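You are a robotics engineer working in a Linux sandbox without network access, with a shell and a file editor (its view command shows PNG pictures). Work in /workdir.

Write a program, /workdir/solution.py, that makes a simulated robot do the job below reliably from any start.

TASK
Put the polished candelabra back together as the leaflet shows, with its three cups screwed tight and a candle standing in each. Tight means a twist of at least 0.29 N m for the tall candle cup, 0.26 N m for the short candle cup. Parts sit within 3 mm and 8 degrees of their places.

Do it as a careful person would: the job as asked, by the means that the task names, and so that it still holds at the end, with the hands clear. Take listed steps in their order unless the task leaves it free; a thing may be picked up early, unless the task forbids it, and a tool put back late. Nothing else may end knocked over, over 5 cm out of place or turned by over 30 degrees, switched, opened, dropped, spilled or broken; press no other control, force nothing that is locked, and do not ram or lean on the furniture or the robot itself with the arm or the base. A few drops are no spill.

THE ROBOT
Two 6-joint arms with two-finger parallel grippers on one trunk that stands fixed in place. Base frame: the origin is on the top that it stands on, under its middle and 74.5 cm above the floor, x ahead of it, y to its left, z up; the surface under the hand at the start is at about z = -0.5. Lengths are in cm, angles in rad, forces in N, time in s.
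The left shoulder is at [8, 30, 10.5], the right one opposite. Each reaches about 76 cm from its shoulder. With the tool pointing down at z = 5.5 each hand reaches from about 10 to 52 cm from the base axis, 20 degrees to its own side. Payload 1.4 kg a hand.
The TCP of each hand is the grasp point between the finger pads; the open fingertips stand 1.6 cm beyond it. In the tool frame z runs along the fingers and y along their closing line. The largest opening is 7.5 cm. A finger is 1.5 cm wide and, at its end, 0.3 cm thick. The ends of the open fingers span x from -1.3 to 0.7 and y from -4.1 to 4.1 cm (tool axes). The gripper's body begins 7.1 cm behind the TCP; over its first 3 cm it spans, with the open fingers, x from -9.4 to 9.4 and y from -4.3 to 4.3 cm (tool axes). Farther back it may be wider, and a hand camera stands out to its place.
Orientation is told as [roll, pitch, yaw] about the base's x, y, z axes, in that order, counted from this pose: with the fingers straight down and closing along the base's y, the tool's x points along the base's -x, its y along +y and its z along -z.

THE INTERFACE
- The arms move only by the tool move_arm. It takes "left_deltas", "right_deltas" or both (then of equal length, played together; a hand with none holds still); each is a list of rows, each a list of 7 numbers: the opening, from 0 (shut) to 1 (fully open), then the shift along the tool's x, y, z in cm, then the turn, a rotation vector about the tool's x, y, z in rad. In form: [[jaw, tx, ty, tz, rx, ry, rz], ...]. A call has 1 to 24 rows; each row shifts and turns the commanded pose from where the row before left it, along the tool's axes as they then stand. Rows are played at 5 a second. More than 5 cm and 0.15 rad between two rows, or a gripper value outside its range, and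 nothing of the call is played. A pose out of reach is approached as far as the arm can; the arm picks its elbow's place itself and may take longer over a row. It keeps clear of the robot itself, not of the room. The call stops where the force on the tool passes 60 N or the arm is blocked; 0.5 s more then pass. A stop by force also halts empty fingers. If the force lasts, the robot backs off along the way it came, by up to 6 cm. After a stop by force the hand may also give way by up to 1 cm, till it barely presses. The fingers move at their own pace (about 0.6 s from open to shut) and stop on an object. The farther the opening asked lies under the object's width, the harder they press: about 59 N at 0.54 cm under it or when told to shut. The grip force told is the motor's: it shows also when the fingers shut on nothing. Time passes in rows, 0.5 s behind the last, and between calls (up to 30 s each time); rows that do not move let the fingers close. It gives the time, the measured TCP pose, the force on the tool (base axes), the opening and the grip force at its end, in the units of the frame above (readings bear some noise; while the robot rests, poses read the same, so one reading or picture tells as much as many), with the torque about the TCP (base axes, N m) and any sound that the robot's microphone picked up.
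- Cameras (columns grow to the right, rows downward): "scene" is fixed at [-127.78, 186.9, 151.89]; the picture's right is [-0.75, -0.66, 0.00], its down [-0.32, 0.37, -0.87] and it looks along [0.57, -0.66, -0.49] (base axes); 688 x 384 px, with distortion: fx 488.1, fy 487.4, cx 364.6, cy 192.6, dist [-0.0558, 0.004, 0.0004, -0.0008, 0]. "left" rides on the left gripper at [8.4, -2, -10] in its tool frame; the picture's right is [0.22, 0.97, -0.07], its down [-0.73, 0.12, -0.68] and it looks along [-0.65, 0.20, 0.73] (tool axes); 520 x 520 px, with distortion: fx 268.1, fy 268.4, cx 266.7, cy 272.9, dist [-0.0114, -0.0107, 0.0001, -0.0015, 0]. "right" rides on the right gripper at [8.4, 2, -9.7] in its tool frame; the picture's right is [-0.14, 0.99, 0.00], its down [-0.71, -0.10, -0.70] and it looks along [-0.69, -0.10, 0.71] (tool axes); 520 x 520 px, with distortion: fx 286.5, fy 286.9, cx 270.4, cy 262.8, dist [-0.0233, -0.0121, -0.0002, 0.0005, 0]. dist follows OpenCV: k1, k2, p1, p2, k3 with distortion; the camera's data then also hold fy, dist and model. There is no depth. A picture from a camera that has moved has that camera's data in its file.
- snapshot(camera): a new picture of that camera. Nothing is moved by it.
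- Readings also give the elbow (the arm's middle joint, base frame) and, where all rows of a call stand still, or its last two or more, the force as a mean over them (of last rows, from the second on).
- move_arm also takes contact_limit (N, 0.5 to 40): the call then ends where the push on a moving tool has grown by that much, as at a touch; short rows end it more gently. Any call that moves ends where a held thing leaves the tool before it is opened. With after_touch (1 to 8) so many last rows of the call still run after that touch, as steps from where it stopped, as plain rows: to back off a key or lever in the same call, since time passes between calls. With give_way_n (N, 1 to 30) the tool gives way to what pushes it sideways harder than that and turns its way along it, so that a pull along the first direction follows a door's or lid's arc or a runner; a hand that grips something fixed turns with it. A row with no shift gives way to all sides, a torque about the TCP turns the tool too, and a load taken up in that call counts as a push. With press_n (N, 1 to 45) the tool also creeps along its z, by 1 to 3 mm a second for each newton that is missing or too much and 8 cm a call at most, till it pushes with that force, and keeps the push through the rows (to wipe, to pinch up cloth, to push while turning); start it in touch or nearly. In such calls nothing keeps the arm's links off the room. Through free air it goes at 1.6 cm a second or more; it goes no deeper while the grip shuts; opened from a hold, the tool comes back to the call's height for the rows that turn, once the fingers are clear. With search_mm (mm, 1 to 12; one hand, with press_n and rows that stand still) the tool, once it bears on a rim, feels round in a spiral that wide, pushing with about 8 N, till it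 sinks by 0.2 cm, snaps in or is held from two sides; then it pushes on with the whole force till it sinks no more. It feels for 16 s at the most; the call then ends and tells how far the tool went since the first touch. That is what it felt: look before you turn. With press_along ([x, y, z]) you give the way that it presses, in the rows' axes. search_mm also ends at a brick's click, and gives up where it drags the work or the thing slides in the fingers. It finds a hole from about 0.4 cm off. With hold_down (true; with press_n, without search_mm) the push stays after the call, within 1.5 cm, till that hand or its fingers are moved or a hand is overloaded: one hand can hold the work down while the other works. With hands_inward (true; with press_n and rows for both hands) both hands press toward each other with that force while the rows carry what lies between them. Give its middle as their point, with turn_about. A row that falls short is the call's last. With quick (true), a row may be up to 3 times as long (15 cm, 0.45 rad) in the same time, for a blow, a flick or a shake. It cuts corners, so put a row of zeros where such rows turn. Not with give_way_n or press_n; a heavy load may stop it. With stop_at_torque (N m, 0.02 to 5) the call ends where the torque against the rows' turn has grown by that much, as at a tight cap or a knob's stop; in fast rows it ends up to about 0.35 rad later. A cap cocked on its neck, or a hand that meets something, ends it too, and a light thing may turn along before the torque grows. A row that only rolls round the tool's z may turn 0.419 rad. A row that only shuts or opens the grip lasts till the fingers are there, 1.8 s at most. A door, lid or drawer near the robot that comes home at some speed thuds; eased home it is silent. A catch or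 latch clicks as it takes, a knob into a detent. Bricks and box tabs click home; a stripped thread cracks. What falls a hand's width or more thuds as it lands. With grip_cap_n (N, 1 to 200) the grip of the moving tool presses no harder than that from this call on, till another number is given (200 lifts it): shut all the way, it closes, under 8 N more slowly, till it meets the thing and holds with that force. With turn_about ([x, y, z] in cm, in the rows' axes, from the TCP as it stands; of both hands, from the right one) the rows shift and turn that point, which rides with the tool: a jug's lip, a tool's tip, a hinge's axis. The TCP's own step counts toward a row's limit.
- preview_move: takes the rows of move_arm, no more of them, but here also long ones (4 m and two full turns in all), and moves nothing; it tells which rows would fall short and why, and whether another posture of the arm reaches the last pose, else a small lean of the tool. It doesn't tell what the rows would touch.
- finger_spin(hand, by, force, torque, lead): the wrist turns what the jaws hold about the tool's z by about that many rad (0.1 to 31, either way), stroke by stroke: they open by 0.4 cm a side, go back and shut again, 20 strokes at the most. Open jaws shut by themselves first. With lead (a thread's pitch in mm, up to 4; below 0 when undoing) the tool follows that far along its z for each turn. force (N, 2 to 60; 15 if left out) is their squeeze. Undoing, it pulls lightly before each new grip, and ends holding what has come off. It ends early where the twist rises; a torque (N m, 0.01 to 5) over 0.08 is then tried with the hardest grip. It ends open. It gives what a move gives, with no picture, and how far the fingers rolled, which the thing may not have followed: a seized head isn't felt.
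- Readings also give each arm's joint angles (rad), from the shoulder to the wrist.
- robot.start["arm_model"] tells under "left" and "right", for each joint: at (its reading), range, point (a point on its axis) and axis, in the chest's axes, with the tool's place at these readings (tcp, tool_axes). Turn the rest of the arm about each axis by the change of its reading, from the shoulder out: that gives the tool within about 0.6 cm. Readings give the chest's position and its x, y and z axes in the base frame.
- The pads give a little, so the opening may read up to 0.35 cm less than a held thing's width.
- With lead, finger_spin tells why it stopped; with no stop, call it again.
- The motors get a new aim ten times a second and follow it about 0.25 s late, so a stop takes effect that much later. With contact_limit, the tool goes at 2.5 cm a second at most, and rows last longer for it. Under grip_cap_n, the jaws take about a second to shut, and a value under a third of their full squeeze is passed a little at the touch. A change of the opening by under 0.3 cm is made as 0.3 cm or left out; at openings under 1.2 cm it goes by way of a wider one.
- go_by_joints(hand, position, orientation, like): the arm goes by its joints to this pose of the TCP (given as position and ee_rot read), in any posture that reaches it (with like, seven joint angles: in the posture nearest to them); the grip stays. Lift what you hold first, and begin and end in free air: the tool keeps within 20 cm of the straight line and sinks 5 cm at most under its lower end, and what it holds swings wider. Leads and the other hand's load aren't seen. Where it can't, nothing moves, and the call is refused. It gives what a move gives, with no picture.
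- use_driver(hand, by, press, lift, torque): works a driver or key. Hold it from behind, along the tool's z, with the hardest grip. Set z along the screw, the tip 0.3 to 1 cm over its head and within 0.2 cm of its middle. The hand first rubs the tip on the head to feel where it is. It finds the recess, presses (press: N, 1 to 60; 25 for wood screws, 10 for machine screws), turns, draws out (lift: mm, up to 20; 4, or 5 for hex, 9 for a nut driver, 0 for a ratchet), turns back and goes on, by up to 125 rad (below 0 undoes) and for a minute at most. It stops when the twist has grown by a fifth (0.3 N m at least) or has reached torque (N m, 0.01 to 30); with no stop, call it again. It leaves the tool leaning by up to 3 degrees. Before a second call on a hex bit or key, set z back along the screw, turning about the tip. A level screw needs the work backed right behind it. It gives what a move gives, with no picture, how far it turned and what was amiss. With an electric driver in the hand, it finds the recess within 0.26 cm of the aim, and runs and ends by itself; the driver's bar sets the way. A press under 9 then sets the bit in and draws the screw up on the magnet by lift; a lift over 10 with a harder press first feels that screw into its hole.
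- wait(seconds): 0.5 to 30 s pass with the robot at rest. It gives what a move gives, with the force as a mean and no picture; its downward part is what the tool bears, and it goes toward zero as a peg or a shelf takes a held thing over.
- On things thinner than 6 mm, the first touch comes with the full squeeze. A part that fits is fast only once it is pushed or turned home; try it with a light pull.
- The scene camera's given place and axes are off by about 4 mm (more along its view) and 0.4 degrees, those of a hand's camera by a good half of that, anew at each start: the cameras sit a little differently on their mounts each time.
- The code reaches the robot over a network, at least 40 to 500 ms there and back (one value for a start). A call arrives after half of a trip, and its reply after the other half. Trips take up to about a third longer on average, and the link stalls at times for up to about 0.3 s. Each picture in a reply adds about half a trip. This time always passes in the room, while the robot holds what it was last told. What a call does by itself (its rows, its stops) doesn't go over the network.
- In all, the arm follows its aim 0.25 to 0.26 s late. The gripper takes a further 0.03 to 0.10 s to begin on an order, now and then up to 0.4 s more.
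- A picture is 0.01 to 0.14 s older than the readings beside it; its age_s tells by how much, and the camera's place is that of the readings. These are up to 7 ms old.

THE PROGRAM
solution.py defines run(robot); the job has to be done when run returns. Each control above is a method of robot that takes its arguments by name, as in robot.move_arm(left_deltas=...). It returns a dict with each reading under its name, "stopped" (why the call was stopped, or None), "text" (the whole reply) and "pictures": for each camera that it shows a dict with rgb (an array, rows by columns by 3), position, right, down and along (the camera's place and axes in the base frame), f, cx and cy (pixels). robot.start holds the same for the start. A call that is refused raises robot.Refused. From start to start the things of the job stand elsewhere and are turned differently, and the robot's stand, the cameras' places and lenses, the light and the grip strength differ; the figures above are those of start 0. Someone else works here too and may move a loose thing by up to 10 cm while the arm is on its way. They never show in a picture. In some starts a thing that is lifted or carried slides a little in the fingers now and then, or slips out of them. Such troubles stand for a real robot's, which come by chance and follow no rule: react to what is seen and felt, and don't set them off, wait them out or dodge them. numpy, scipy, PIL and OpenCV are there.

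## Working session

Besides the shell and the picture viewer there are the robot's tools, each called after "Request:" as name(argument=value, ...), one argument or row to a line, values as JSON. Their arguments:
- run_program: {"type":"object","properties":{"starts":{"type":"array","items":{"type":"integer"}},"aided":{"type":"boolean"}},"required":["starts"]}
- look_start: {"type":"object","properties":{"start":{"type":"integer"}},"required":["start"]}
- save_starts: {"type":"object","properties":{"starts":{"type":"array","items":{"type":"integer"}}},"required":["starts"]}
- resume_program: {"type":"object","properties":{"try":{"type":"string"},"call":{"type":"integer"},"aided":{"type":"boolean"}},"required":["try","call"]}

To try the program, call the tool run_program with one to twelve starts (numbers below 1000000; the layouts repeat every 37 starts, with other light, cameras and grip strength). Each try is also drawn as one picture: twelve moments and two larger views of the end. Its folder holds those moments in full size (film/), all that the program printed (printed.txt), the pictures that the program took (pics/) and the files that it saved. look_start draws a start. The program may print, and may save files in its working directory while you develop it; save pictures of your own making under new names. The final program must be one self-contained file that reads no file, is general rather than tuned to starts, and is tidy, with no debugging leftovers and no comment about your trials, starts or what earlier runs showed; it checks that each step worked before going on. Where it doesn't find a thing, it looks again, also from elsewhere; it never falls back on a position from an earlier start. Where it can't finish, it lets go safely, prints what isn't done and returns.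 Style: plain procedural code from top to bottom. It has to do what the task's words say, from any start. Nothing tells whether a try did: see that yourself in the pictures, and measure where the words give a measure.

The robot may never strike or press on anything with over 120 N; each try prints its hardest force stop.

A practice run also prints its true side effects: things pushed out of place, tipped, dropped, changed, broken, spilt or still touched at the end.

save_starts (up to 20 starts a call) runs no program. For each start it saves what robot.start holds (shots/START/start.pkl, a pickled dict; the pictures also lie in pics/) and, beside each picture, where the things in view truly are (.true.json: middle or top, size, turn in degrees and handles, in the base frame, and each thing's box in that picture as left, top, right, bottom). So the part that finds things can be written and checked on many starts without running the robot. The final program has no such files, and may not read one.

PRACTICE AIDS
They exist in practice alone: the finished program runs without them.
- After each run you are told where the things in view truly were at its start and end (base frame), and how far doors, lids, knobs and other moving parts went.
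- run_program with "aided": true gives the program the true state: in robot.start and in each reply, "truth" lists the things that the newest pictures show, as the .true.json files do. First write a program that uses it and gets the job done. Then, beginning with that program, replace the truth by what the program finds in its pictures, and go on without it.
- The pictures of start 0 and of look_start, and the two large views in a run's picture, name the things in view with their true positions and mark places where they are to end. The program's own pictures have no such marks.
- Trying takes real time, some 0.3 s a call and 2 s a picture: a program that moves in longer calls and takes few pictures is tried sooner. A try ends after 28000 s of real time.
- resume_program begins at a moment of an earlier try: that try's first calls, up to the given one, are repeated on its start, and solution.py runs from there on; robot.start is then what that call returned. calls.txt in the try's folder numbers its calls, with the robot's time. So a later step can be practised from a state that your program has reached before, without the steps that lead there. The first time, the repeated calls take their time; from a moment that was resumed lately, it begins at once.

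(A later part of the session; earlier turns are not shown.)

Request:
run_program(
  starts=[169,170,171,172,173,174,186,187,188,189,192,194],
)

```text
start 169: the program ran to its end; ended at 1829 s after 1279 calls; force stops 0; side effects: none; picture: runs/035_start169/film.png
truly, at the start (base frame, cm): turned stem middle [25.4, 10.9, 2.7], turned 111.0 degrees; scrolled arm middle [35.9, 21.7, 1.0], turned 120.0 degrees; short striped candle middle [41.4, -15.8, 5.4], turned 8.0 degrees; drip pan middle [27.2, 24.6, 0.4], turned -72.0 degrees; short striped candle middle [41.9, -20.8, 5.4], turned -101.0 degrees; drip pan middle [41.2, 2.1, 0.4], turned -137.0 degrees; short striped candle middle [42.4, -25.9, 5.4], turned 58.0 degrees; tall candle cup middle [22.2, -24.9, 2.4], turned -42.0 degrees; short candle cup middle [9.8, 17.7, 0.4], turned -69.0 degrees; short candle cup middle [18.2, 2.7, 1.2], turned -126.0 degrees; candelabra foot middle [30.5, 1.8, 5.3], turned -85.0 degrees; yellow t-shirt middle [26.2, -56.9, 1.2], its own corners (two of the hem, then the upper outer ends) [[21.4, -59.7, -0.7], [26.5, -56.2, -0.8], [30.0, -62.7, -0.9], [20.7, -45.8, -0.8]], the middle of its top edge [30.4, -52.9, -0.8], 22% lying open; candelabra leaflet middle [57.7, 2.7, 12.3], turned -85.0 degrees; green project board middle [30.5, 1.8, 0.6], turned -85.0 degrees
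truly, at the end (base frame, cm): turned stem middle [30.5, 2.3, 5.6], turned 82.0 degrees; scrolled arm middle [30.5, 2.3, 9.5], turned 85.0 degrees; drip pan middle [31.2, 10.4, 10.1], turned -81.0 degrees; short striped candle middle [30.5, 2.3, 18.0], turned 10.0 degrees; drip pan middle [29.9, -5.9, 10.1], turned -123.0 degrees; short striped candle middle [29.8, -5.8, 17.0], turned 98.0 degrees; tall candle cup middle [30.5, 2.3, 12.0], turned 79.0 degrees; short candle cup middle [31.2, 10.4, 11.6], turned -138.0 degrees; short candle cup middle [29.8, -5.9, 11.6], turned 102.0 degrees
The tall cup is tight at 0.58 N m.
Taking a new look: a move was stopped: stopped in row 3 (left hand): the held thing left the tool; the commanded pose is now the measured one
Taking a new look: the pan is no longer where it was
The left cup is tight at 0.68 N m.
The right cup is tight at 0.46 N m.
The candelabra is together.

start 170: the program ran to its end; ended at 1382 s after 1019 calls; force stops 0; side effects: none; picture: runs/035_start170/film.png
truly, at the start (base frame, cm): turned stem middle [15.9, 0.0, 2.5], turned 148.0 degrees; scrolled arm middle [38.4, 15.1, 1.6], turned -124.0 degrees; short striped candle middle [50.0, -21.2, 6.3], turned 79.0 degrees; drip pan middle [39.1, -13.0, 1.0], turned -11.0 degrees; short striped candle middle [50.7, -26.5, 6.3], turned 77.0 degrees; drip pan middle [36.9, -26.3, 1.0], turned 36.0 degrees; short striped candle middle [51.4, -31.8, 6.3], turned 127.0 degrees; tall candle cup middle [40.5, -33.9, 3.1], turned -139.0 degrees; short candle cup middle [19.4, 15.3, 1.8], turned -165.0 degrees; short candle cup middle [25.5, -19.6, 1.8], turned -91.0 degrees; green project board middle [37.7, -3.2, 1.2],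 turned -82.0 degrees; candelabra foot middle [37.7, -3.2, 6.1], turned -82.0 degrees; yellow t-shirt middle [35.8, -62.1, 1.7], its own corners (two of the hem, then the upper outer ends) [[31.1, -65.0, -0.1], [36.1, -61.4, -0.3], [39.8, -67.7, -0.3], [29.9, -51.3, -0.3]], the middle of its top edge [39.8, -58.0, -0.3], 22% lying open; candelabra leaflet middle [66.5, -0.7, 12.8], turned -83.0 degrees
truly, at the end (base frame, cm): turned stem middle [37.7, -3.3, 6.5], turned 106.0 degrees; scrolled arm middle [37.6, -3.2, 10.6], turned -86.0 degrees; short striped candle middle [37.0, 5.4, 18.4], turned 130.0 degrees; drip pan middle [37.1, 5.3, 11.1], turned -100.0 degrees; short striped candle middle [37.6, -3.2, 19.5], turned 119.0 degrees; drip pan middle [38.2, -11.8, 11.1], turned 17.0 degrees; short striped candle middle [38.1, -11.8, 18.4], turned 162.0 degrees; tall candle cup middle [37.6, -3.2, 13.2], turned 31.0 degrees; short candle cup middle [37.1, 5.3, 12.8], turned -136.0 degrees; short candle cup middle [38.1, -11.8, 12.8], turned -111.0 degrees
truly, parts that move: citrus press lever turns from 0 (shut) to 62 (open) degrees: -0 at the start, -0 to -0 on the way, -0 at the end
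The tall cup is tight at 0.48 N m.
The left cup is tight at 0.48 N m.
The right cup is tight at 0.72 N m.
The candelabra is together.

start 171: the program ran to its end; ended at 1596 s after 1243 calls; force stops 0; side effects: none; picture: runs/035_start171/film.png
truly, at the start (base frame, cm): turned stem middle [17.6, -11.6, 2.0], turned -176.0 degrees; scrolled arm middle [42.7, 13.3, 1.2], turned 111.0 degrees; short striped candle middle [48.9, -26.8, 5.7], turned 155.0 degrees; drip pan middle [46.6, -13.7, 0.6], turned -152.0 degrees; short striped candle middle [49.9, -31.9, 5.7], turned -102.0 degrees; drip pan middle [41.6, -20.5, 0.6], turned -75.0 degrees; short striped candle middle [50.8, -37.0, 5.7], turned -14.0 degrees; tall candle cup middle [29.4, -39.4, 2.6], turned 138.0 degrees; short candle cup middle [19.6, 16.3, 1.4], turned 1.0 degrees; short candle cup middle [40.0, -37.7, 1.4], turned -61.0 degrees; yellow t-shirt middle [37.3, -68.9, 1.4], its own corners (two of the hem, then the upper outer ends) [[32.8, -72.1, -0.5], [37.6, -68.2, -0.6], [41.6, -74.3, -0.7], [30.8, -58.4, -0.6]], the middle of its top edge [41.1, -64.6, -0.6], 22% lying open; candelabra foot middle [36.1, -10.0, 5.6], turned -79.0 degrees; citrus press middle [38.2, 69.7, 31.7], turned -79.0 degrees; green project board middle [36.1, -10.0, 0.8], turned -79.0 degrees
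truly, at the end (base frame, cm): turned stem middle [37.2, -9.9, 5.9], turned -169.0 degrees; scrolled arm middle [37.2, -9.9, 9.9], turned 91.0 degrees; short striped candle middle [37.1, -1.6, 17.5], turned -100.0 degrees; drip pan middle [37.1, -1.6, 10.4], turned 127.0 degrees; short striped candle middle [37.1, -9.9, 18.5], turned -13.0 degrees; drip pan middle [37.2, -18.2, 10.4], turned 57.0 degrees; short striped candle middle [37.3, -18.2, 17.5], turned 15.0 degrees; tall candle cup middle [37.1, -9.9, 12.4], turned 122.0 degrees; short candle cup middle [37.0, -1.6, 12.0], turned -99.0 degrees; short candle cup middle [37.3, -18.2, 12.0], turned -96.0 degrees
truly, parts that move: citrus press lever turns from 0 (shut) to 62 (open) degrees: -0 at the start, -0 to -0 on the way, -0 at the end
Taking a new look: a move was stopped: stopped in row 6 (right hand): the held thing left the tool; the commanded pose is now the measured one
The tall cup is tight at 0.49 N m.
The left cup is tight at 0.51 N m.
The right cup is tight at 0.45 N m.
The candelabra is together.

start 172: the program ran to its end; ended at 1467 s after 1167 calls; force stops 0; side effects: none; picture: runs/035_start172/film.png
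truly, at the start (base frame, cm): turned stem middle [26.1, -7.1, 3.7], turned -132.0 degrees; scrolled arm middle [46.5, 18.7, 2.0], turned -55.0 degrees; short striped candle middle [43.2, -21.1, 6.5], turned 22.0 degrees; short striped candle middle [42.5, -26.3, 6.5], turned 156.0 degrees; drip pan middle [36.8, -17.4, 1.4], turned -117.0 degrees; short striped candle middle [41.8, -31.5, 6.5], turned -74.0 degrees; short candle cup middle [27.2, 20.3, 2.2], turned 68.0 degrees; short candle cup middle [15.2, -5.7, 1.3], turned 68.0 degrees; candelabra leaflet middle [63.0, -12.8, 13.2], turned -97.0 degrees; green project board middle [36.5, -1.0, 1.5], turned -98.0 degrees; candelabra foot middle [36.5, -1.0, 6.4], turned -98.0 degrees; yellow t-shirt middle [18.6, -57.0, 2.2], its own corners (two of the hem, then the upper outer ends) [[13.3, -58.6, 0.3], [19.1, -56.5, 0.1], [20.9, -63.6, 0.1], [15.9, -45.0, 0.1]], the middle of its top edge [23.6, -54.2, 0.2], 22% lying open; tumbler middle [40.3, 71.2, 22.3], turned 172.0 degrees
truly, at the end (base frame, cm): turned stem middle [37.9, -0.4, 6.7], turned -149.0 degrees; scrolled arm middle [37.8, -0.4, 10.7], turned -125.0 degrees; short striped candle middle [42.6, 6.6, 18.4], turned 88.0 degrees; drip pan middle [42.6, 6.5, 11.3], turned 93.0 degrees; tall candle cup middle [37.9, -0.4, 13.3], turned -106.0 degrees; short candle cup middle [42.6, 6.5, 12.9], turned -124.0 degrees
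The tall cup is tight at 0.56 N m.
Taking a new look: the fingers did not close on the short cup
The left cup is tight at 0.64 N m.
The right cup is tight at 0.58 N m.
The candelabra is together.

start 173: the program ran to its end; ended at 1369 s after 1134 calls; force stops 0; side effects: none; picture: runs/035_start173/film.png
truly, at the start (base frame, cm): turned stem middle [23.7, 2.8, 2.8], turned -91.0 degrees; scrolled arm middle [42.8, 15.0, 1.1], turned -94.0 degrees; short striped candle middle [44.3, -17.4, 5.6], turned -11.0 degrees; drip pan middle [37.2, 21.9, 0.5], turned -92.0 degrees; short striped candle middle [44.5, -22.5, 5.6], turned -44.0 degrees; drip pan middle [36.4, -10.3, 0.5], turned -30.0 degrees; short striped candle middle [44.7, -27.6, 5.6], turned 103.0 degrees; tall candle cup middle [16.0, -1.0, 1.7], turned -111.0 degrees; short candle cup middle [21.9, -20.1, 1.3], turned -115.0 degrees; candelabra foot middle [34.2, 0.9, 5.4], turned -88.0 degrees; green project board middle [34.2, 0.9, 0.7], turned -88.0 degrees; yellow t-shirt middle [26.7, -57.4, 1.3], its own corners (two of the hem, then the upper outer ends) [[21.8, -59.9, -0.6], [27.1, -56.8, -0.7], [30.3, -63.5, -0.8], [21.9, -46.1, -0.7]], the middle of its top edge [31.2, -53.7, -0.7], 22% lying open; candelabra leaflet middle [61.8, 0.0, 12.4], turned -89.0 degrees; tumbler middle [26.0, 70.4, 21.1], turned -167.0 degrees
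truly, at the end (base frame, cm): turned stem middle [34.6, 1.3, 5.8], turned -82.0 degrees; scrolled arm middle [34.6, 1.3, 9.7], turned -100.0 degrees; drip pan middle [36.0, 9.3, 10.3], turned -81.0 degrees; short striped candle middle [34.6, 1.3, 18.3], turned 11.0 degrees; drip pan middle [33.2, -6.9, 10.3], turned -147.0 degrees; short striped candle middle [33.1, -6.8, 17.3], turned 142.0 degrees; short candle cup middle [36.0, 9.4, 11.8], turned -166.0 degrees; short candle cup middle [33.2, -6.8, 11.8], turned 47.0 degrees; tumbler middle [26.0, 70.4, 21.1], turned -167.0 degrees
The tall cup is tight at 0.68 N m.
Taking a new look: the pan is no longer where it was
The left cup is tight at 0.49 N m.
The right cup is tight at 0.64 N m.
The candelabra is together.

start 174: the program ran to its end; ended at 1463 s after 1023 calls; force stops 0; side effects: none; picture: runs/035_start174/film.png
truly, at the start (base frame, cm): turned stem middle [23.8, 2.5, 3.6], turned 173.0 degrees; scrolled arm middle [38.4, 16.4, 1.8], turned 5.0 degrees; short striped candle middle [46.5, -19.1, 6.5], turned -179.0 degrees; drip pan middle [33.0, 9.1, 1.3], turned -180.0 degrees; short striped candle middle [47.2, -24.4, 6.5], turned 65.0 degrees; drip pan middle [37.1, -16.9, 1.3], turned 50.0 degrees; short striped candle middle [47.9, -29.7, 6.5], turned -147.0 degrees; tall candle cup middle [21.4, -11.8, 3.3], turned -73.0 degrees; short candle cup middle [26.1, 29.1, 2.1], turned -1.0 degrees; short candle cup middle [28.4, -21.0, 2.1], turned 84.0 degrees; green project board middle [34.4, -1.0, 1.4], turned -83.0 degrees; candelabra foot middle [34.4, -1.0, 6.4], turned -83.0 degrees; candelabra leaflet middle [62.3, 6.5, 13.1], turned -82.0 degrees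; yellow t-shirt middle [32.0, -59.8, 2.0], its own corners (two of the hem, then the upper outer ends) [[27.3, -62.8, 0.1], [32.3, -59.2, 0.0], [36.0, -65.6, -0.1], [26.2, -49.0, -0.1]], the middle of its top edge [36.1, -55.8, 0.0], 22% lying open
truly, at the end (base frame, cm): turned stem middle [35.2, -0.7, 6.7], turned 164.0 degrees; scrolled arm middle [35.1, -0.7, 10.8], turned -88.0 degrees; short striped candle middle [34.9, 7.9, 18.7], turned -124.0 degrees; drip pan middle [34.8, 7.8, 11.4], turned -137.0 degrees; short striped candle middle [35.2, -0.7, 19.7], turned 103.0 degrees; drip pan middle [35.5, -9.3, 11.4], turned -55.0 degrees; short striped candle middle [35.4, -9.2, 18.7], turned -112.0 degrees; tall candle cup middle [35.1, -0.7, 13.4], turned 117.0 degrees; short candle cup middle [34.8, 7.9, 13.0], turned 165.0 degrees; short candle cup middle [35.5, -9.2, 13.0], turned -107.0 degrees
truly, parts that move: citrus press lever turns from 0 (shut) to 62 (open) degrees: -0 at the start, -0 to -0 on the way, -0 at the end
The tall cup is tight at 0.49 N m.
The left cup is tight at 0.67 N m.
The right cup is tight at 0.52 N m.
The candelabra is together.

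start 186: the program ran to its end; ended at 1343 s after 1092 calls; force stops 0; side effects: none; picture: runs/035_start186/film.png
truly, at the start (base frame, cm): turned stem middle [13.3, 3.0, 2.4], turned -30.0 degrees; scrolled arm middle [42.1, 18.7, 1.5], turned 91.0 degrees; short striped candle middle [45.4, -19.0, 6.2], turned 138.0 degrees; drip pan middle [33.7, 14.6, 0.9], turned -55.0 degrees; short striped candle middle [45.8, -24.4, 6.2], turned 138.0 degrees; drip pan middle [42.5, -10.3, 0.9], turned 161.0 degrees; short striped candle middle [46.3, -29.7, 6.2], turned -164.0 degrees; tall candle cup middle [29.3, -33.1, 3.0], turned -105.0 degrees; short candle cup middle [17.3, 23.4, 1.7], turned -10.0 degrees; short candle cup middle [13.7, -20.9, 0.9], turned 26.0 degrees; green project board middle [33.9, -0.5, 1.1], turned -85.0 degrees; candelabra foot middle [33.9, -0.5, 6.0], turned -85.0 degrees; yellow t-shirt middle [29.3, -59.2, 1.7], its own corners (two of the hem, then the upper outer ends) [[24.5, -62.0, -0.2], [29.7, -58.6, -0.4], [33.2, -65.1, -0.4], [23.9, -48.2, -0.4]], the middle of its top edge [33.6, -55.3, -0.3], 22% lying open; candelabra leaflet middle [62.2, 2.5, 12.7], turned -85.0 degrees
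truly, at the end (base frame, cm): turned stem middle [33.8, -0.3, 6.4], turned -89.0 degrees; scrolled arm middle [33.7, -0.3, 10.5], turned 86.0 degrees; drip pan middle [34.3, 8.2, 11.0], turned -12.0 degrees; short striped candle middle [33.8, -0.3, 19.4], turned -172.0 degrees; drip pan middle [33.2, -8.9, 11.0], turned -138.0 degrees; short striped candle middle [33.2, -8.9, 18.3], turned -123.0 degrees; tall candle cup middle [33.7, -0.3, 13.1], turned 55.0 degrees; short candle cup middle [33.2, -8.9, 12.7], turned -63.0 degrees
truly, parts that move: citrus press lever turns from 0 (shut) to 62 (open) degrees: 3.1 at the start, 3.1 to 3.1 on the way, 3.1 at the end
The tall cup is tight at 0.51 N m.
The left cup is tight at 0.83 N m.
The right cup is tight at 0.78 N m.
The candelabra is together.

start 187: the program ran to its end; ended at 1437 s after 1090 calls; force stops 0; side effects: none; picture: runs/035_start187/film.png
truly, at the start (base frame, cm): turned stem middle [10.2, 7.8, 2.5], turned -57.0 degrees; scrolled arm middle [42.3, 31.9, 1.6], turned 106.0 degrees; short striped candle middle [45.1, -6.9, 6.3], turned -5.0 degrees; drip pan middle [31.2, 32.1, 1.0], turned 2.0 degrees; short striped candle middle [45.8, -12.3, 6.3], turned -87.0 degrees; drip pan middle [36.7, -1.0, 1.0], turned 167.0 degrees; short striped candle middle [46.6, -17.6, 6.3], turned -101.0 degrees; tall candle cup middle [14.4, -4.7, 2.2], turned -77.0 degrees; short candle cup middle [26.0, 23.3, 1.8], turned 155.0 degrees; short candle cup middle [32.0, -22.2, 1.8], turned 153.0 degrees; candelabra foot middle [32.5, 11.2, 6.2], turned -82.0 degrees; yellow t-shirt middle [31.0, -47.6, 1.7], its own corners (two of the hem, then the upper outer ends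) [[26.3, -50.6, -0.2], [31.3, -47.0, -0.3], [35.1, -53.3, -0.4], [25.0, -36.8, -0.3]], the middle of its top edge [35.0, -43.5, -0.3], 22% lying open; green project board middle [32.5, 11.2, 1.1], turned -82.0 degrees; candelabra leaflet middle [61.3, 14.9, 12.8], turned -81.0 degrees
truly, at the end (base frame, cm): turned stem middle [32.9, 11.8, 6.5], turned 42.0 degrees; scrolled arm middle [32.9, 11.8, 10.6], turned 87.0 degrees; drip pan middle [33.4, 20.4, 11.2], turned -51.0 degrees; drip pan middle [32.4, 3.1, 11.2], turned 133.0 degrees; short striped candle middle [32.3, 3.1, 18.6], turned -69.0 degrees; tall candle cup middle [32.8, 11.8, 13.3], turned 52.0 degrees; short candle cup middle [33.4, 20.4, 12.9], turned 6.0 degrees; short candle cup middle [32.3, 3.1, 12.9], turned -130.0 degrees
The tall cup is tight at 0.65 N m.
The left cup is tight at 0.68 N m.
Taking a new look: a move was stopped: stopped in row 6 (right hand): the held thing left the tool; the commanded pose is now the measured one
The right cup is tight at 0.64 N m.
The candelabra is together.

start 188: the program ran to its end; ended at 1441 s after 1070 calls; force stops 0; side effects: none; picture: runs/035_start188/film.png
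truly, at the start (base frame, cm): turned stem middle [24.1, 3.0, 3.4], turned -160.0 degrees; scrolled arm middle [48.3, 18.3, 1.6], turned -133.0 degrees; short striped candle middle [41.2, -19.0, 6.3], turned 74.0 degrees; drip pan middle [34.1, -8.5, 1.0], turned 7.0 degrees; short striped candle middle [40.3, -24.3, 6.3], turned 56.0 degrees; drip pan middle [49.3, 0.1, 1.0], turned -115.0 degrees; short striped candle middle [39.5, -29.7, 6.3], turned 50.0 degrees; tall candle cup middle [20.9, -25.1, 3.1], turned 68.0 degrees; short candle cup middle [23.6, 32.3, 1.8], turned 73.0 degrees; short candle cup middle [11.6, -17.8, 1.0], turned -39.0 degrees; candelabra leaflet middle [60.8, -14.8, 12.8], turned -99.0 degrees; candelabra foot middle [34.7, 1.8, 6.2], turned -99.0 degrees; green project board middle [34.7, 1.8, 1.2], turned -99.0 degrees; yellow t-shirt middle [15.6, -53.8, 1.7], its own corners (two of the hem, then the upper outer ends) [[10.3, -55.3, -0.1], [16.1, -53.3, -0.3], [17.9, -60.5, -0.3], [13.2, -41.8, -0.3]], the middle of its top edge [20.7, -51.1, -0.3], 22% lying open; tumbler middle [40.0, 73.9, 21.3], turned 171.0 degrees
truly, at the end (base frame, cm): turned stem middle [34.7, 1.8, 6.5], turned -136.0 degrees; scrolled arm middle [34.7, 1.9, 10.6], turned 71.0 degrees; short striped candle middle [37.5, 10.0, 18.5], turned 144.0 degrees; drip pan middle [32.0, -6.3, 11.2], turned -8.0 degrees; short striped candle middle [34.7, 2.0, 19.6], turned 123.0 degrees; drip pan middle [37.6, 9.9, 11.2], turned -91.0 degrees; short striped candle middle [31.9, -6.2, 18.5], turned 89.0 degrees; tall candle cup middle [34.7, 1.9, 13.2], turned -77.0 degrees; short candle cup middle [37.5, 10.0, 12.8], turned 180.0 degrees; short candle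 cup middle [31.9, -6.3, 12.8], turned 162.0 degrees
Taking a new look: a move was stopped: stopped in row 5 (left hand): the held thing left the tool; the commanded pose is now the measured one
The tall cup is tight at 0.45 N m.
The left cup is tight at 0.61 N m.
The right cup is tight at 0.52 N m.
The candelabra is together.

start 189: the program ran to its end; ended at 2199 s after 1206 calls; force stops 0; side effects: none; picture: runs/035_start189/film.png
truly, at the start (base frame, cm): turned stem middle [13.3, 21.0, 1.1], turned 85.0 degrees; scrolled arm middle [48.8, 30.5, 1.5], turned -87.0 degrees; short striped candle middle [44.2, -10.3, 6.0], turned 140.0 degrees; drip pan middle [31.8, 22.5, 0.9], turned -110.0 degrees; short striped candle middle [44.0, -15.5, 6.0], turned 112.0 degrees; drip pan middle [35.9, -6.6, 0.9], turned 16.0 degrees; short striped candle middle [43.8, -20.6, 6.0], turned 127.0 degrees; tall candle cup middle [21.1, -5.1, 2.9], turned -67.0 degrees; short candle cup middle [21.0, 38.0, 1.7], turned -161.0 degrees; short candle cup middle [22.1, -21.8, 1.7], turned -162.0 degrees; candelabra foot middle [35.5, 8.7, 5.8], turned -92.0 degrees; green project board middle [35.5, 8.7, 1.0], turned -92.0 degrees; yellow t-shirt middle [23.6, -48.9, 1.7], its own corners (two of the hem, then the upper outer ends) [[18.5, -51.1, -0.2], [24.0, -48.4, -0.3], [26.6, -55.2, -0.4], [19.6, -37.3, -0.4]], the middle of its top edge [28.3, -45.6, -0.3], 22% lying open; candelabra leaflet middle [63.5, 7.7, 12.8], turned -92.0 degrees
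truly, at the end (base frame, cm): turned stem middle [36.2, 8.8, 6.1], turned -117.0 degrees; scrolled arm middle [36.2, 8.7, 10.1], turned -104.0 degrees; short striped candle middle [38.2, 16.7, 17.6], turned 146.0 degrees; drip pan middle [38.3, 16.7, 10.6], turned -163.0 degrees; short striped candle middle [36.2, 8.7, 18.7], turned 127.0 degrees; drip pan middle [34.1, 0.7, 10.6], turned 8.0 degrees; short striped candle middle [34.1, 0.8, 17.6], turned 163.0 degrees; tall candle cup middle [36.2, 8.7, 12.6], turned -63.0 degrees; short candle cup middle [38.2, 16.7, 12.2], turned 131.0 degrees; short candle cup middle [34.1, 0.8, 12.2], turned -151.0 degrees
Taking a new look: the stem is no longer where it was
Taking a new look: a move was stopped: stopped in row 5 (left hand): the held thing left the tool; the commanded pose is now the measured one
The tall cup is tight at 0.52 N m.
Taking a new look: a move was stopped: stopped in row 4 (left hand): the held thing left the tool; the commanded pose is now the measured one
The left cup is tight at 0.78 N m.
The right cup is tight at 0.46 N m.
The candelabra is together.

start 192: the program ran to its end; ended at 1465 s after 1036 calls; force stops 0; side effects: none; picture: runs/035_start192/film.png
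truly, at the start (base frame, cm): turned stem middle [17.6, -14.1, 3.0], turned 48.0 degrees; scrolled arm middle [36.8, 16.7, 1.2], turned -74.0 degrees; short striped candle middle [44.1, -23.0, 5.9], turned 87.0 degrees; drip pan middle [28.2, 20.9, 0.6], turned 70.0 degrees; short striped candle middle [44.5, -28.4, 5.9], turned 67.0 degrees; drip pan middle [42.5, 0.0, 0.6], turned 133.0 degrees; short striped candle middle [45.0, -33.8, 5.9], turned -125.0 degrees; tall candle cup middle [10.9, -9.2, 1.4], turned 117.0 degrees; short candle cup middle [16.9, 13.6, 1.4], turned -41.0 degrees; short candle cup middle [19.8, -30.2, 1.4], turned 172.0 degrees; green project board middle [32.5, -4.3, 0.7], turned -85.0 degrees; candelabra foot middle [32.5, -4.3, 5.8], turned -85.0 degrees; candelabra leaflet middle [60.5, -0.3, 12.4], turned -85.0 degrees; yellow t-shirt middle [27.9, -62.9, 1.3], its own corners (two of the hem, then the upper outer ends) [[23.1, -65.7, -0.6], [28.2, -62.3, -0.7], [31.7, -68.8, -0.8], [22.5, -51.9, -0.7]], the middle of its top edge [32.1, -59.0, -0.7], 22% lying open
truly, at the end (base frame, cm): turned stem middle [32.5, -3.5, 6.1], turned 48.0 degrees; scrolled arm middle [32.5, -3.4, 10.2], turned -93.0 degrees; short striped candle middle [33.0, 5.3, 18.2], turned 143.0 degrees; drip pan middle [33.0, 5.1, 10.8], turned 26.0 degrees; short striped candle middle [32.0, -12.1, 18.2], turned -82.0 degrees; short candle cup middle [33.0, 5.2, 12.5], turned 20.0 degrees; citrus press lever middle [35.4, 74.3, 53.6], turned to 2.9 degrees (shut 0.0, open 62.0)
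truly, parts that move: citrus press lever turns from 0 (shut) to 62 (open) degrees: 2.9 at the start, 2.9 to 2.9 on the way, 2.9 at the end
The tall cup is tight at 0.45 N m.
The left cup is tight at 0.48 N m.
The right cup is tight at 0.62 N m.
The candelabra is together.

start 194: the program ran to its end; ended at 1393 s after 1099 calls; force stops 0; side effects: none; picture: runs/035_start194/film.png
truly, at the start (base frame, cm): turned stem middle [20.9, 1.0, 2.7], turned -151.0 degrees; scrolled arm middle [48.0, 23.7, 1.1], turned -87.0 degrees; short striped candle middle [43.3, -17.0, 5.5], turned -69.0 degrees; drip pan middle [48.3, -2.4, 0.5], turned -112.0 degrees; short striped candle middle [42.8, -22.1, 5.5], turned 172.0 degrees; drip pan middle [34.2, -11.0, 0.5], turned 36.0 degrees; short striped candle middle [42.3, -27.1, 5.5], turned -73.0 degrees; tall candle cup middle [18.5, -21.9, 2.5], turned 117.0 degrees; short candle cup middle [26.8, 30.4, 1.3], turned -64.0 degrees; short candle cup middle [24.6, 11.9, 1.3], turned -130.0 degrees; candelabra foot middle [36.0, 2.3, 5.4], turned -96.0 degrees; green project board middle [36.0, 2.3, 0.7], turned -96.0 degrees; yellow t-shirt middle [20.3, -54.4, 1.3], its own corners (two of the hem, then the upper outer ends) [[15.0, -56.2, -0.6], [20.7, -53.8, -0.7], [22.9, -60.9, -0.8], [17.1, -42.5, -0.7]], the middle of its top edge [25.2, -51.4, -0.7], 22% lying open; candelabra leaflet middle [64.0, -0.6, 12.4], turned -96.0 degrees
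truly, at the end (base frame, cm): turned stem middle [35.8, 2.5, 5.7], turned -160.0 degrees; scrolled arm middle [35.8, 2.5, 9.6], turned -107.0 degrees; short striped candle middle [38.2, 10.4, 17.0], turned -2.0 degrees; drip pan middle [38.2, 10.2, 10.1], turned -86.0 degrees; short striped candle middle [35.8, 2.6, 18.1], turned -71.0 degrees; drip pan middle [33.5, -5.2, 10.1], turned 31.0 degrees; short striped candle middle [33.4, -5.2, 17.0], turned -32.0 degrees; tall candle cup middle [35.8, 2.5, 12.1], turned -93.0 degrees; short candle cup middle [38.2, 10.3, 11.7], turned -149.0 degrees; short candle cup middle [33.4, -5.2, 11.7], turned -94.0 degrees
The tall cup is tight at 0.51 N m.
Taking a new look: the pan is no longer where it was
The left cup is tight at 0.58 N m.
The right cup is tight at 0.58 N m.
The candelabra is together.
```

View /workdir/runs/035_start172/film.png

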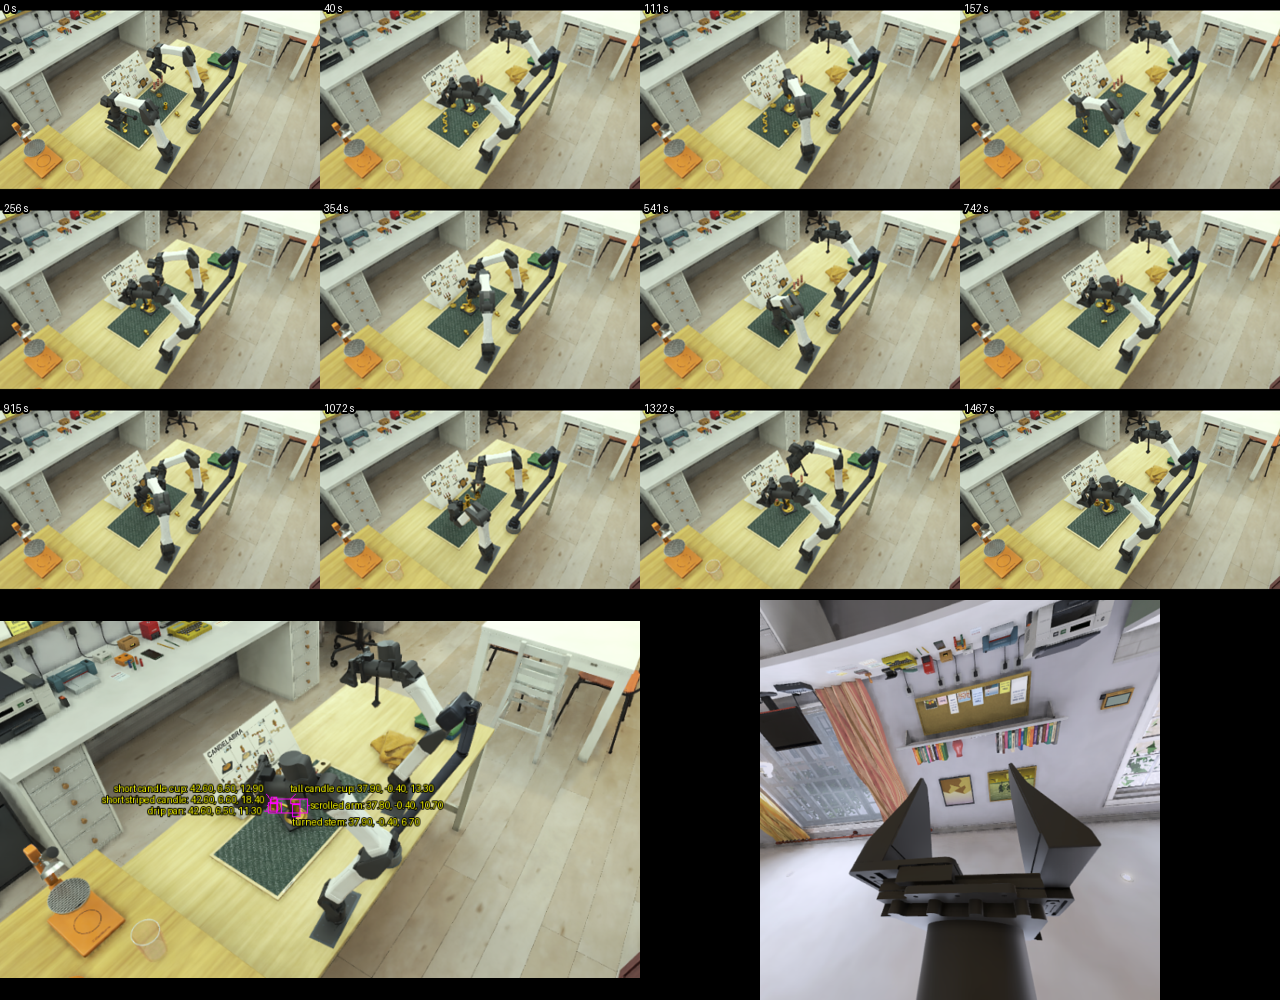

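```bash
cd /workdir; ls runs/035_start172; ls runs/035_start172/pics | wc -l; head -30 runs/035_start172/calls.txt | cut -c1-300; cat dev/endstate.py; cat dev/wrap.py; cat dev/main.py
```

```text
calls.txt
film
film.png
pics
printed.txt
solution.py
420
1 1.8 s move_arm
2 4.3 s move_arm
3 6.1 s move_arm
4 8.7 s move_arm
5 12.5 s move_arm
6 12.6 s snapshot
7 16.2 s move_arm
8 16.3 s snapshot
9 18.9 s move_arm
10 19.0 s snapshot
11 22.3 s move_arm
12 22.4 s snapshot
13 24.9 s move_arm
14 25.0 s snapshot
15 29.0 s move_arm
16 29.1 s snapshot
17 32.3 s move_arm
18 32.4 s snapshot
19 35.8 s move_arm
20 35.9 s snapshot
21 40.3 s move_arm
22 44.0 s move_arm
23 44.1 s snapshot
24 47.7 s move_arm
25 47.8 s snapshot
26 50.4 s move_arm
27 50.5 s snapshot
28 53.7 s move_arm
29 53.8 s snapshot
30 56.4 s move_arm
import glob,pickle,sys,numpy as np
for d in sorted(glob.glob('/workdir/runs/%s*'%sys.argv[1])):
    T={}
    for f in sorted(glob.glob(d+'/v/*.pkl'))[-12:]:
        for t in pickle.load(open(f,'rb'))['truth'] or []: T[t['name'],tuple(np.round(np.array(t['centre'])/3))]=t
    g=lambda n:[t for t in T.values() if t['name']==n]
    b,f,a=g('green project board')[0],g('candelabra foot')[0],g('scrolled arm')[0]
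    w=lambda x:(x+90)%180-90
    print(d.split('/')[-1],'foot turned %d moved %.1f arm-foot %d'%(w(f['yaw']-b['yaw']),np.hypot(*(np.array(f['centre'])-b['centre'])[:2]),w(a['yaw']-f['yaw'])),'tilts',{n.split()[-1]:max(t['tilt'] for t in g(n)) for n in ('turned stem','scrolled arm','drip pan','short candle cup','short striped candle')})

# ================= dev wrapper
import pickle, os, time, traceback, glob
np.set_printoptions(precision=2, suppress=True, linewidth=200)
cv2.setNumThreads(1)
DEV = {'calls': 0, 'clock': 0, 'nv': 0, 'tag': '', 'done': []}
def log(*a): print('[%d %.0fs c%.0f]' % (DEV['calls'], DEV['clock'], time.process_time()), *a, file=open('log.txt', 'a'), flush=True)
class Spy:
    def __init__(s, robot): s.r = robot; s.start = robot.start; s.Refused = robot.Refused
    def __getattr__(s, name):
        def call(**kw):
            r = getattr(s.r, name)(**kw); DEV['calls'] += 1; DEV['clock'] = r.get('clock', DEV['clock'])
            if r.get('truth'): DEV['truths'] = (DEV.get('truths', []) + [r['truth']])[-2:]
            if name not in ('snapshot', 'preview_move'):
                DEV['r'] = r
                pickle.dump((DEV['calls'], name, kw, {h: ARM[h].get('aim') for h in SIDE}, {k: v for k, v in r.items() if k not in ('pictures', 'truth')}), open('moves.pkl', 'ab'))
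                if r.get('stopped') or said(r): log('SAID', r['stopped'], said(r)[:300])
            return r
        return call
def said(r): return ' '.join(l for l in r['text'].split('\n') if not l.startswith(('left_', 'right_', 'chest', 'clock', 'stops so far')) and 'joints allow' not in l).strip()
_take_view = take_view
def take_view(robot, hand):
    v = _take_view(robot, hand); v['n'] = DEV['nv']; DEV['nv'] += 1
    d = {k: v[k] for k in ('hand', 'K', 'width', 'q', 'hands', 'n')}
    d.update(rgb=cv2.imencode('.png', v['rgb'])[1], tag=DEV['tag'], call=DEV['calls'], things=dict(THINGS), held=dict(HELD), truth=DEV.get('truths', [None])[-1], mounted=set(MOUNTED),
             arm={h: dict(ARM[h]) for h in SIDE})
    os.makedirs('v', exist_ok=True); pickle.dump(d, open('v/%03d.pkl' % v['n'], 'wb'))
    return v
def overlay(v,things,centre,half,sz=300,others=()):
    c,z=project(v,np.array(centre,float)); r=half*v['K'][0,0]/z*norm(centre-v['p'])/z; k=sz/(2*r)
    up=project(v,centre+UP*.5)[0]-c; a=np.arctan2(up[0],-up[1]) if norm(up)>.15*r/half*.5 else np.pi
    A=k*np.array([[np.cos(a),np.sin(a)],[-np.sin(a),np.cos(a)]]); M=np.c_[A,sz/2-A@c]
    im=cv2.warpAffine(v['rgb'][:,:,::-1].copy(),M,(sz,sz),flags=cv2.INTER_CUBIC)
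    for i,t in enumerate(things):
        e=outline(v,t,[o for o in things if o is not t]+list(others))
        for p in e['pixels']@A.T+M[:,2]: cv2.circle(im,(int(p[0]*16),int(p[1]*16)),14,[(255,0,255),(255,255,0),(0,0,255),(255,0,0)][i%4],-1,cv2.LINE_AA,4)
    return im
def shot(tag, views, things, centre):
    os.makedirs('o', exist_ok=True); others = [THINGS[n] for n in MOUNTED if all(THINGS[n]['kind'] != t['kind'] for t in things)]
    im = np.hstack([overlay(v, things, centre, 3.2, 260, others) for v in views]); cv2.putText(im, '%d %s' % (views[0]['n'], tag), (3, 13), 0, .45, (255, 255, 255), 1)
    cv2.imwrite('o/%03d %s.png' % (views[0]['n'], tag), im)
def diff(a, b): return '%s %s' % (a['p'] - b['p'], np.degrees(turn_vector(a['R'] @ b['R'].T)).round(1))
KIND = {'turned stem': 'stem', 'scrolled arm': 'arm', 'tall candle cup': 'tall cup', 'short candle cup': 'short cup', 'drip pan': 'pan', 'short striped candle': 'candle', 'candelabra foot': 'foot'}
def truth(robot, name):
    T = [t for x in DEV.get('truths', []) for t in x if t['name'] in KIND]; o = []
    for n in dict.fromkeys([name, 'arm', 'foot']):
        c = [t for t in T[::-1] if n in THINGS and KIND[t['name']] == THINGS[n]['kind'] and norm(t['centre'] - middle_of(THINGS[n])) < 4]
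        if c: o.append('%s %s y%s t%s' % (n, c[0]['centre'], c[0]['yaw'], c[0]['tilt']))
    return ' TRUE ' + ' '.join(o) if o else ''
STATE = ['THINGS', 'HELD', 'ARM', 'MOUNT', 'ERROR', 'WHITE', 'WOOD_YELLOW', 'DEV', 'MOUNTED', 'TIGHTENED', 'TWISTS']
def save(tag):
    log('SAVE', tag); pickle.dump({k: globals()[k] for k in STATE}, open('state_%d.pkl' % DEV['calls'], 'wb')); pickle.dump((MOUNT, ERROR, WHITE, WOOD_YELLOW), open('cal.pkl', 'wb'))
def restore(robot):
    for f in sorted(glob.glob('/workdir/runs/*/state_*.pkl'), reverse=True):
        s = pickle.load(open(f, 'rb')); r = s['DEV']['r']
        if abs(r['clock'] - robot.start.get('clock', -99)) < 8 and all(norm(np.array(r[h + '_position']) - robot.start[h + '_position']) < 0.05 for h in SIDE):
            for k in STATE: globals()[k].update(s[k])
            if 'room' in THINGS: THINGS['ground'] = dict(THINGS.pop('room'), kind='ground'); THINGS['fence'] = dict(THINGS['board'], kind='fence', size=1.0); THINGS['leaflet']=make_thing('leaflet',THINGS['board']['p']+THINGS['board']['R']@[0,18.4,-.85],THINGS['board']['R'])
            pickle.dump((MOUNT, ERROR, WHITE, WOOD_YELLOW), open('cal.pkl', 'wb')); note_readings(robot.start); log('restored', f, robot.start['clock']); return True
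    raise RuntimeError('no state for %s' % robot.start['text'])
def rd(h, r=None):
    r = r or DEV['r']; a = ARM[h]
    return 'lag %s F %s T %s w %.2f g %.0f' % (read_pose(r, h)[0] - a['aim'][0], np.array(r[h + '_ft_force']), np.array(r[h + '_ft_torque']), a['width'], r[h + '_grasp_force'])

class suppress(suppress):
    def __exit__(s, t, e, tb):
        r = super().__exit__(t, e, tb)
        if r: log('suppressed', e)
        return r
def start_dev(robot):
    global begin
    robot = Spy(robot); DEV['tag'] = 'survey'
    if robot.start.get('clock', 1) > 0:
        restore(robot); begin = lambda robot: None; DEV['troubles'] = []
        return robot, [False] * 99 + [not FRESH]
    return robot, [False] * 99
def dev_trouble(trouble):
    log('TROUBLE', DEV['tag'], trouble, traceback.format_exc() if not isinstance(trouble, Trouble) else ''); DEV.setdefault('troubles', []).append(DEV['tag'])
    return DEV['troubles'].count(DEV['tag']) >= 5 or DEV['clock'] > 3000
_run = run
def run(robot):
    try: _run(robot)
    except Exception: log('CRASH', traceback.format_exc())
    log('END', steps_left(), DEV.get('troubles'))
FRESH = True
START = int(os.getcwd().split('start')[-1].split('_')[0] if 'start' in os.getcwd() else 0)
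if START // 1000 == 37:
    DROPR = np.random.default_rng(START); DROPPED = {n: DROPR.choice(['pick_up', 'sweep', 'sweep', 'sweep']) for n in list(STEPS)[4:]}
    DROPPED['left pan'] = 'flip'
    def dropping(fn):
        f = globals()[fn]
        def g(robot, hand, *a):
            how = DROPPED.get(DEV['tag']); due = (how == fn or (how, fn) == ('flip', 'pick_up')) and DEV['tag'] not in DEV['done'] and (fn != 'sweep' or HELD[hand])
            if due and fn == 'sweep': a = [aimed_angles(hand) + DROPR.uniform(0.1, 0.8) * (a[0] - aimed_angles(hand))]
            r = f(robot, hand, *a)
            if due:
                DEV['done'].append(DEV['tag']); log('DROP', how, middle_of(held_thing(hand)))
                if how == 'flip':
                    q = DROPR.uniform(JOINT_LOW + .12, JOINT_HIGH - .12, (600000, 6)); p, R = true_pose(hand, q); l = to_local(THINGS['board'], p)
                    c = (R @ HELD[hand]['R'])[:, 2, 2] + .03 * p[:, 2] + .3 * np.abs(R[:, 2, 1]) + 9 * ((np.abs(l[:, :2]) > [26, 9]).any(1) | (q[:, 2] < .7) | (R[:, 2, 2] > .25) | (norm(l[:, :2]) < 13))
                    k = np.argsort(c)[:600]; k = k[clearance(hand, p[k], R[k], 7.5, HELD[hand]) > 2.5]
                    for j in k[:5]:
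                        try: travel(robot, hand, q[j]); log('DROP flipped', held_thing(hand)['R'][:, 2], p[j]); break
                        except NoWay: pass
                set_jaws(robot, hand, min(7.5, ARM[hand]['width'] + 0.9 + 2 * (how == 'flip'))); time.sleep(1)
                if how == 'flip': back_off(robot, hand)
                set_jaws(robot, hand, 0.0); raise Trouble('dropped')
            return r
        globals()[fn] = g
    for fn in 'pick_up', 'sweep', 'line_up': dropping(fn)
    def screw_tight(robot, name): pass
    def dev_trouble(trouble, f=dev_trouble): f(trouble); return DEV['troubles'].count(DEV['tag']) >= 5 or DEV['clock'] > 3300
if START // 1000 == 74:
    def plan_flip(name):
        part = THINGS[name]; here = np.array([rate_grips(h, part, HOVER, name) for h in SIDE]); edge = ON_EDGE['pan']
        ON_EDGE['pan'] = 122; spots = [s for s in stopovers(name, dict(part, R=about(0, np.pi)), 4) if s['R'][2, 2] < 0]; ON_EDGE['pan'] = edge
        for up in 3, 4, 5, 6, 8, 10:
            plans = []
            for spot in spots:
                spot = dict(spot, p=spot['p'] + up * UP)
                total = here + np.array([rate_grips(h, spot, 1, name) for h in SIDE]).max(2)[..., None]; plans.append((total.max(), np.unravel_index(total.argmax(), total.shape), spot))
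            r, (s, k, j), spot = max(plans, key=lambda p: p[0]); hand = list(SIDE)[s]; log('FLIP', up, r, hand, GRIPS['pan'][k])
            if r > -9: return hand, turns_around(part)[j], GRIPS['pan'][k], spot
    def flip(robot, name):
        hand, around, grip, spot = plan_flip(name)
        pick_up(robot, hand, name, around, grip, UP); carry_over(robot, hand, spot, 3); reach(robot, hand, *pose_for(hand, spot), 0.2); let_go(robot, hand); back_off(robot, hand); raise Trouble('flipped')
    def mount(robot, name):
        DEV['n'] = DEV.get('n', 0) + 1; DEV['tag'] = 'round %d' % DEV['n']; save(DEV['tag'])
        if DEV['n'] > 7: raise RuntimeError('end')
        down = [n for n in ('left pan', 'right pan') if THINGS[n]['R'][2, 2] < .9]; log('PANS DOWN', down, truth(robot, 'left pan'), truth(robot, 'right pan'))
        if down: DEV['done'].append(1); fetch(robot, down[0]); raise Trouble('fetched')
        if DEV['n'] > 4 or len(DEV['done']) > 1: raise RuntimeError('end')
        flip(robot, ['left pan', 'right pan'][(START + DEV['n'] // 2) % 2])
```

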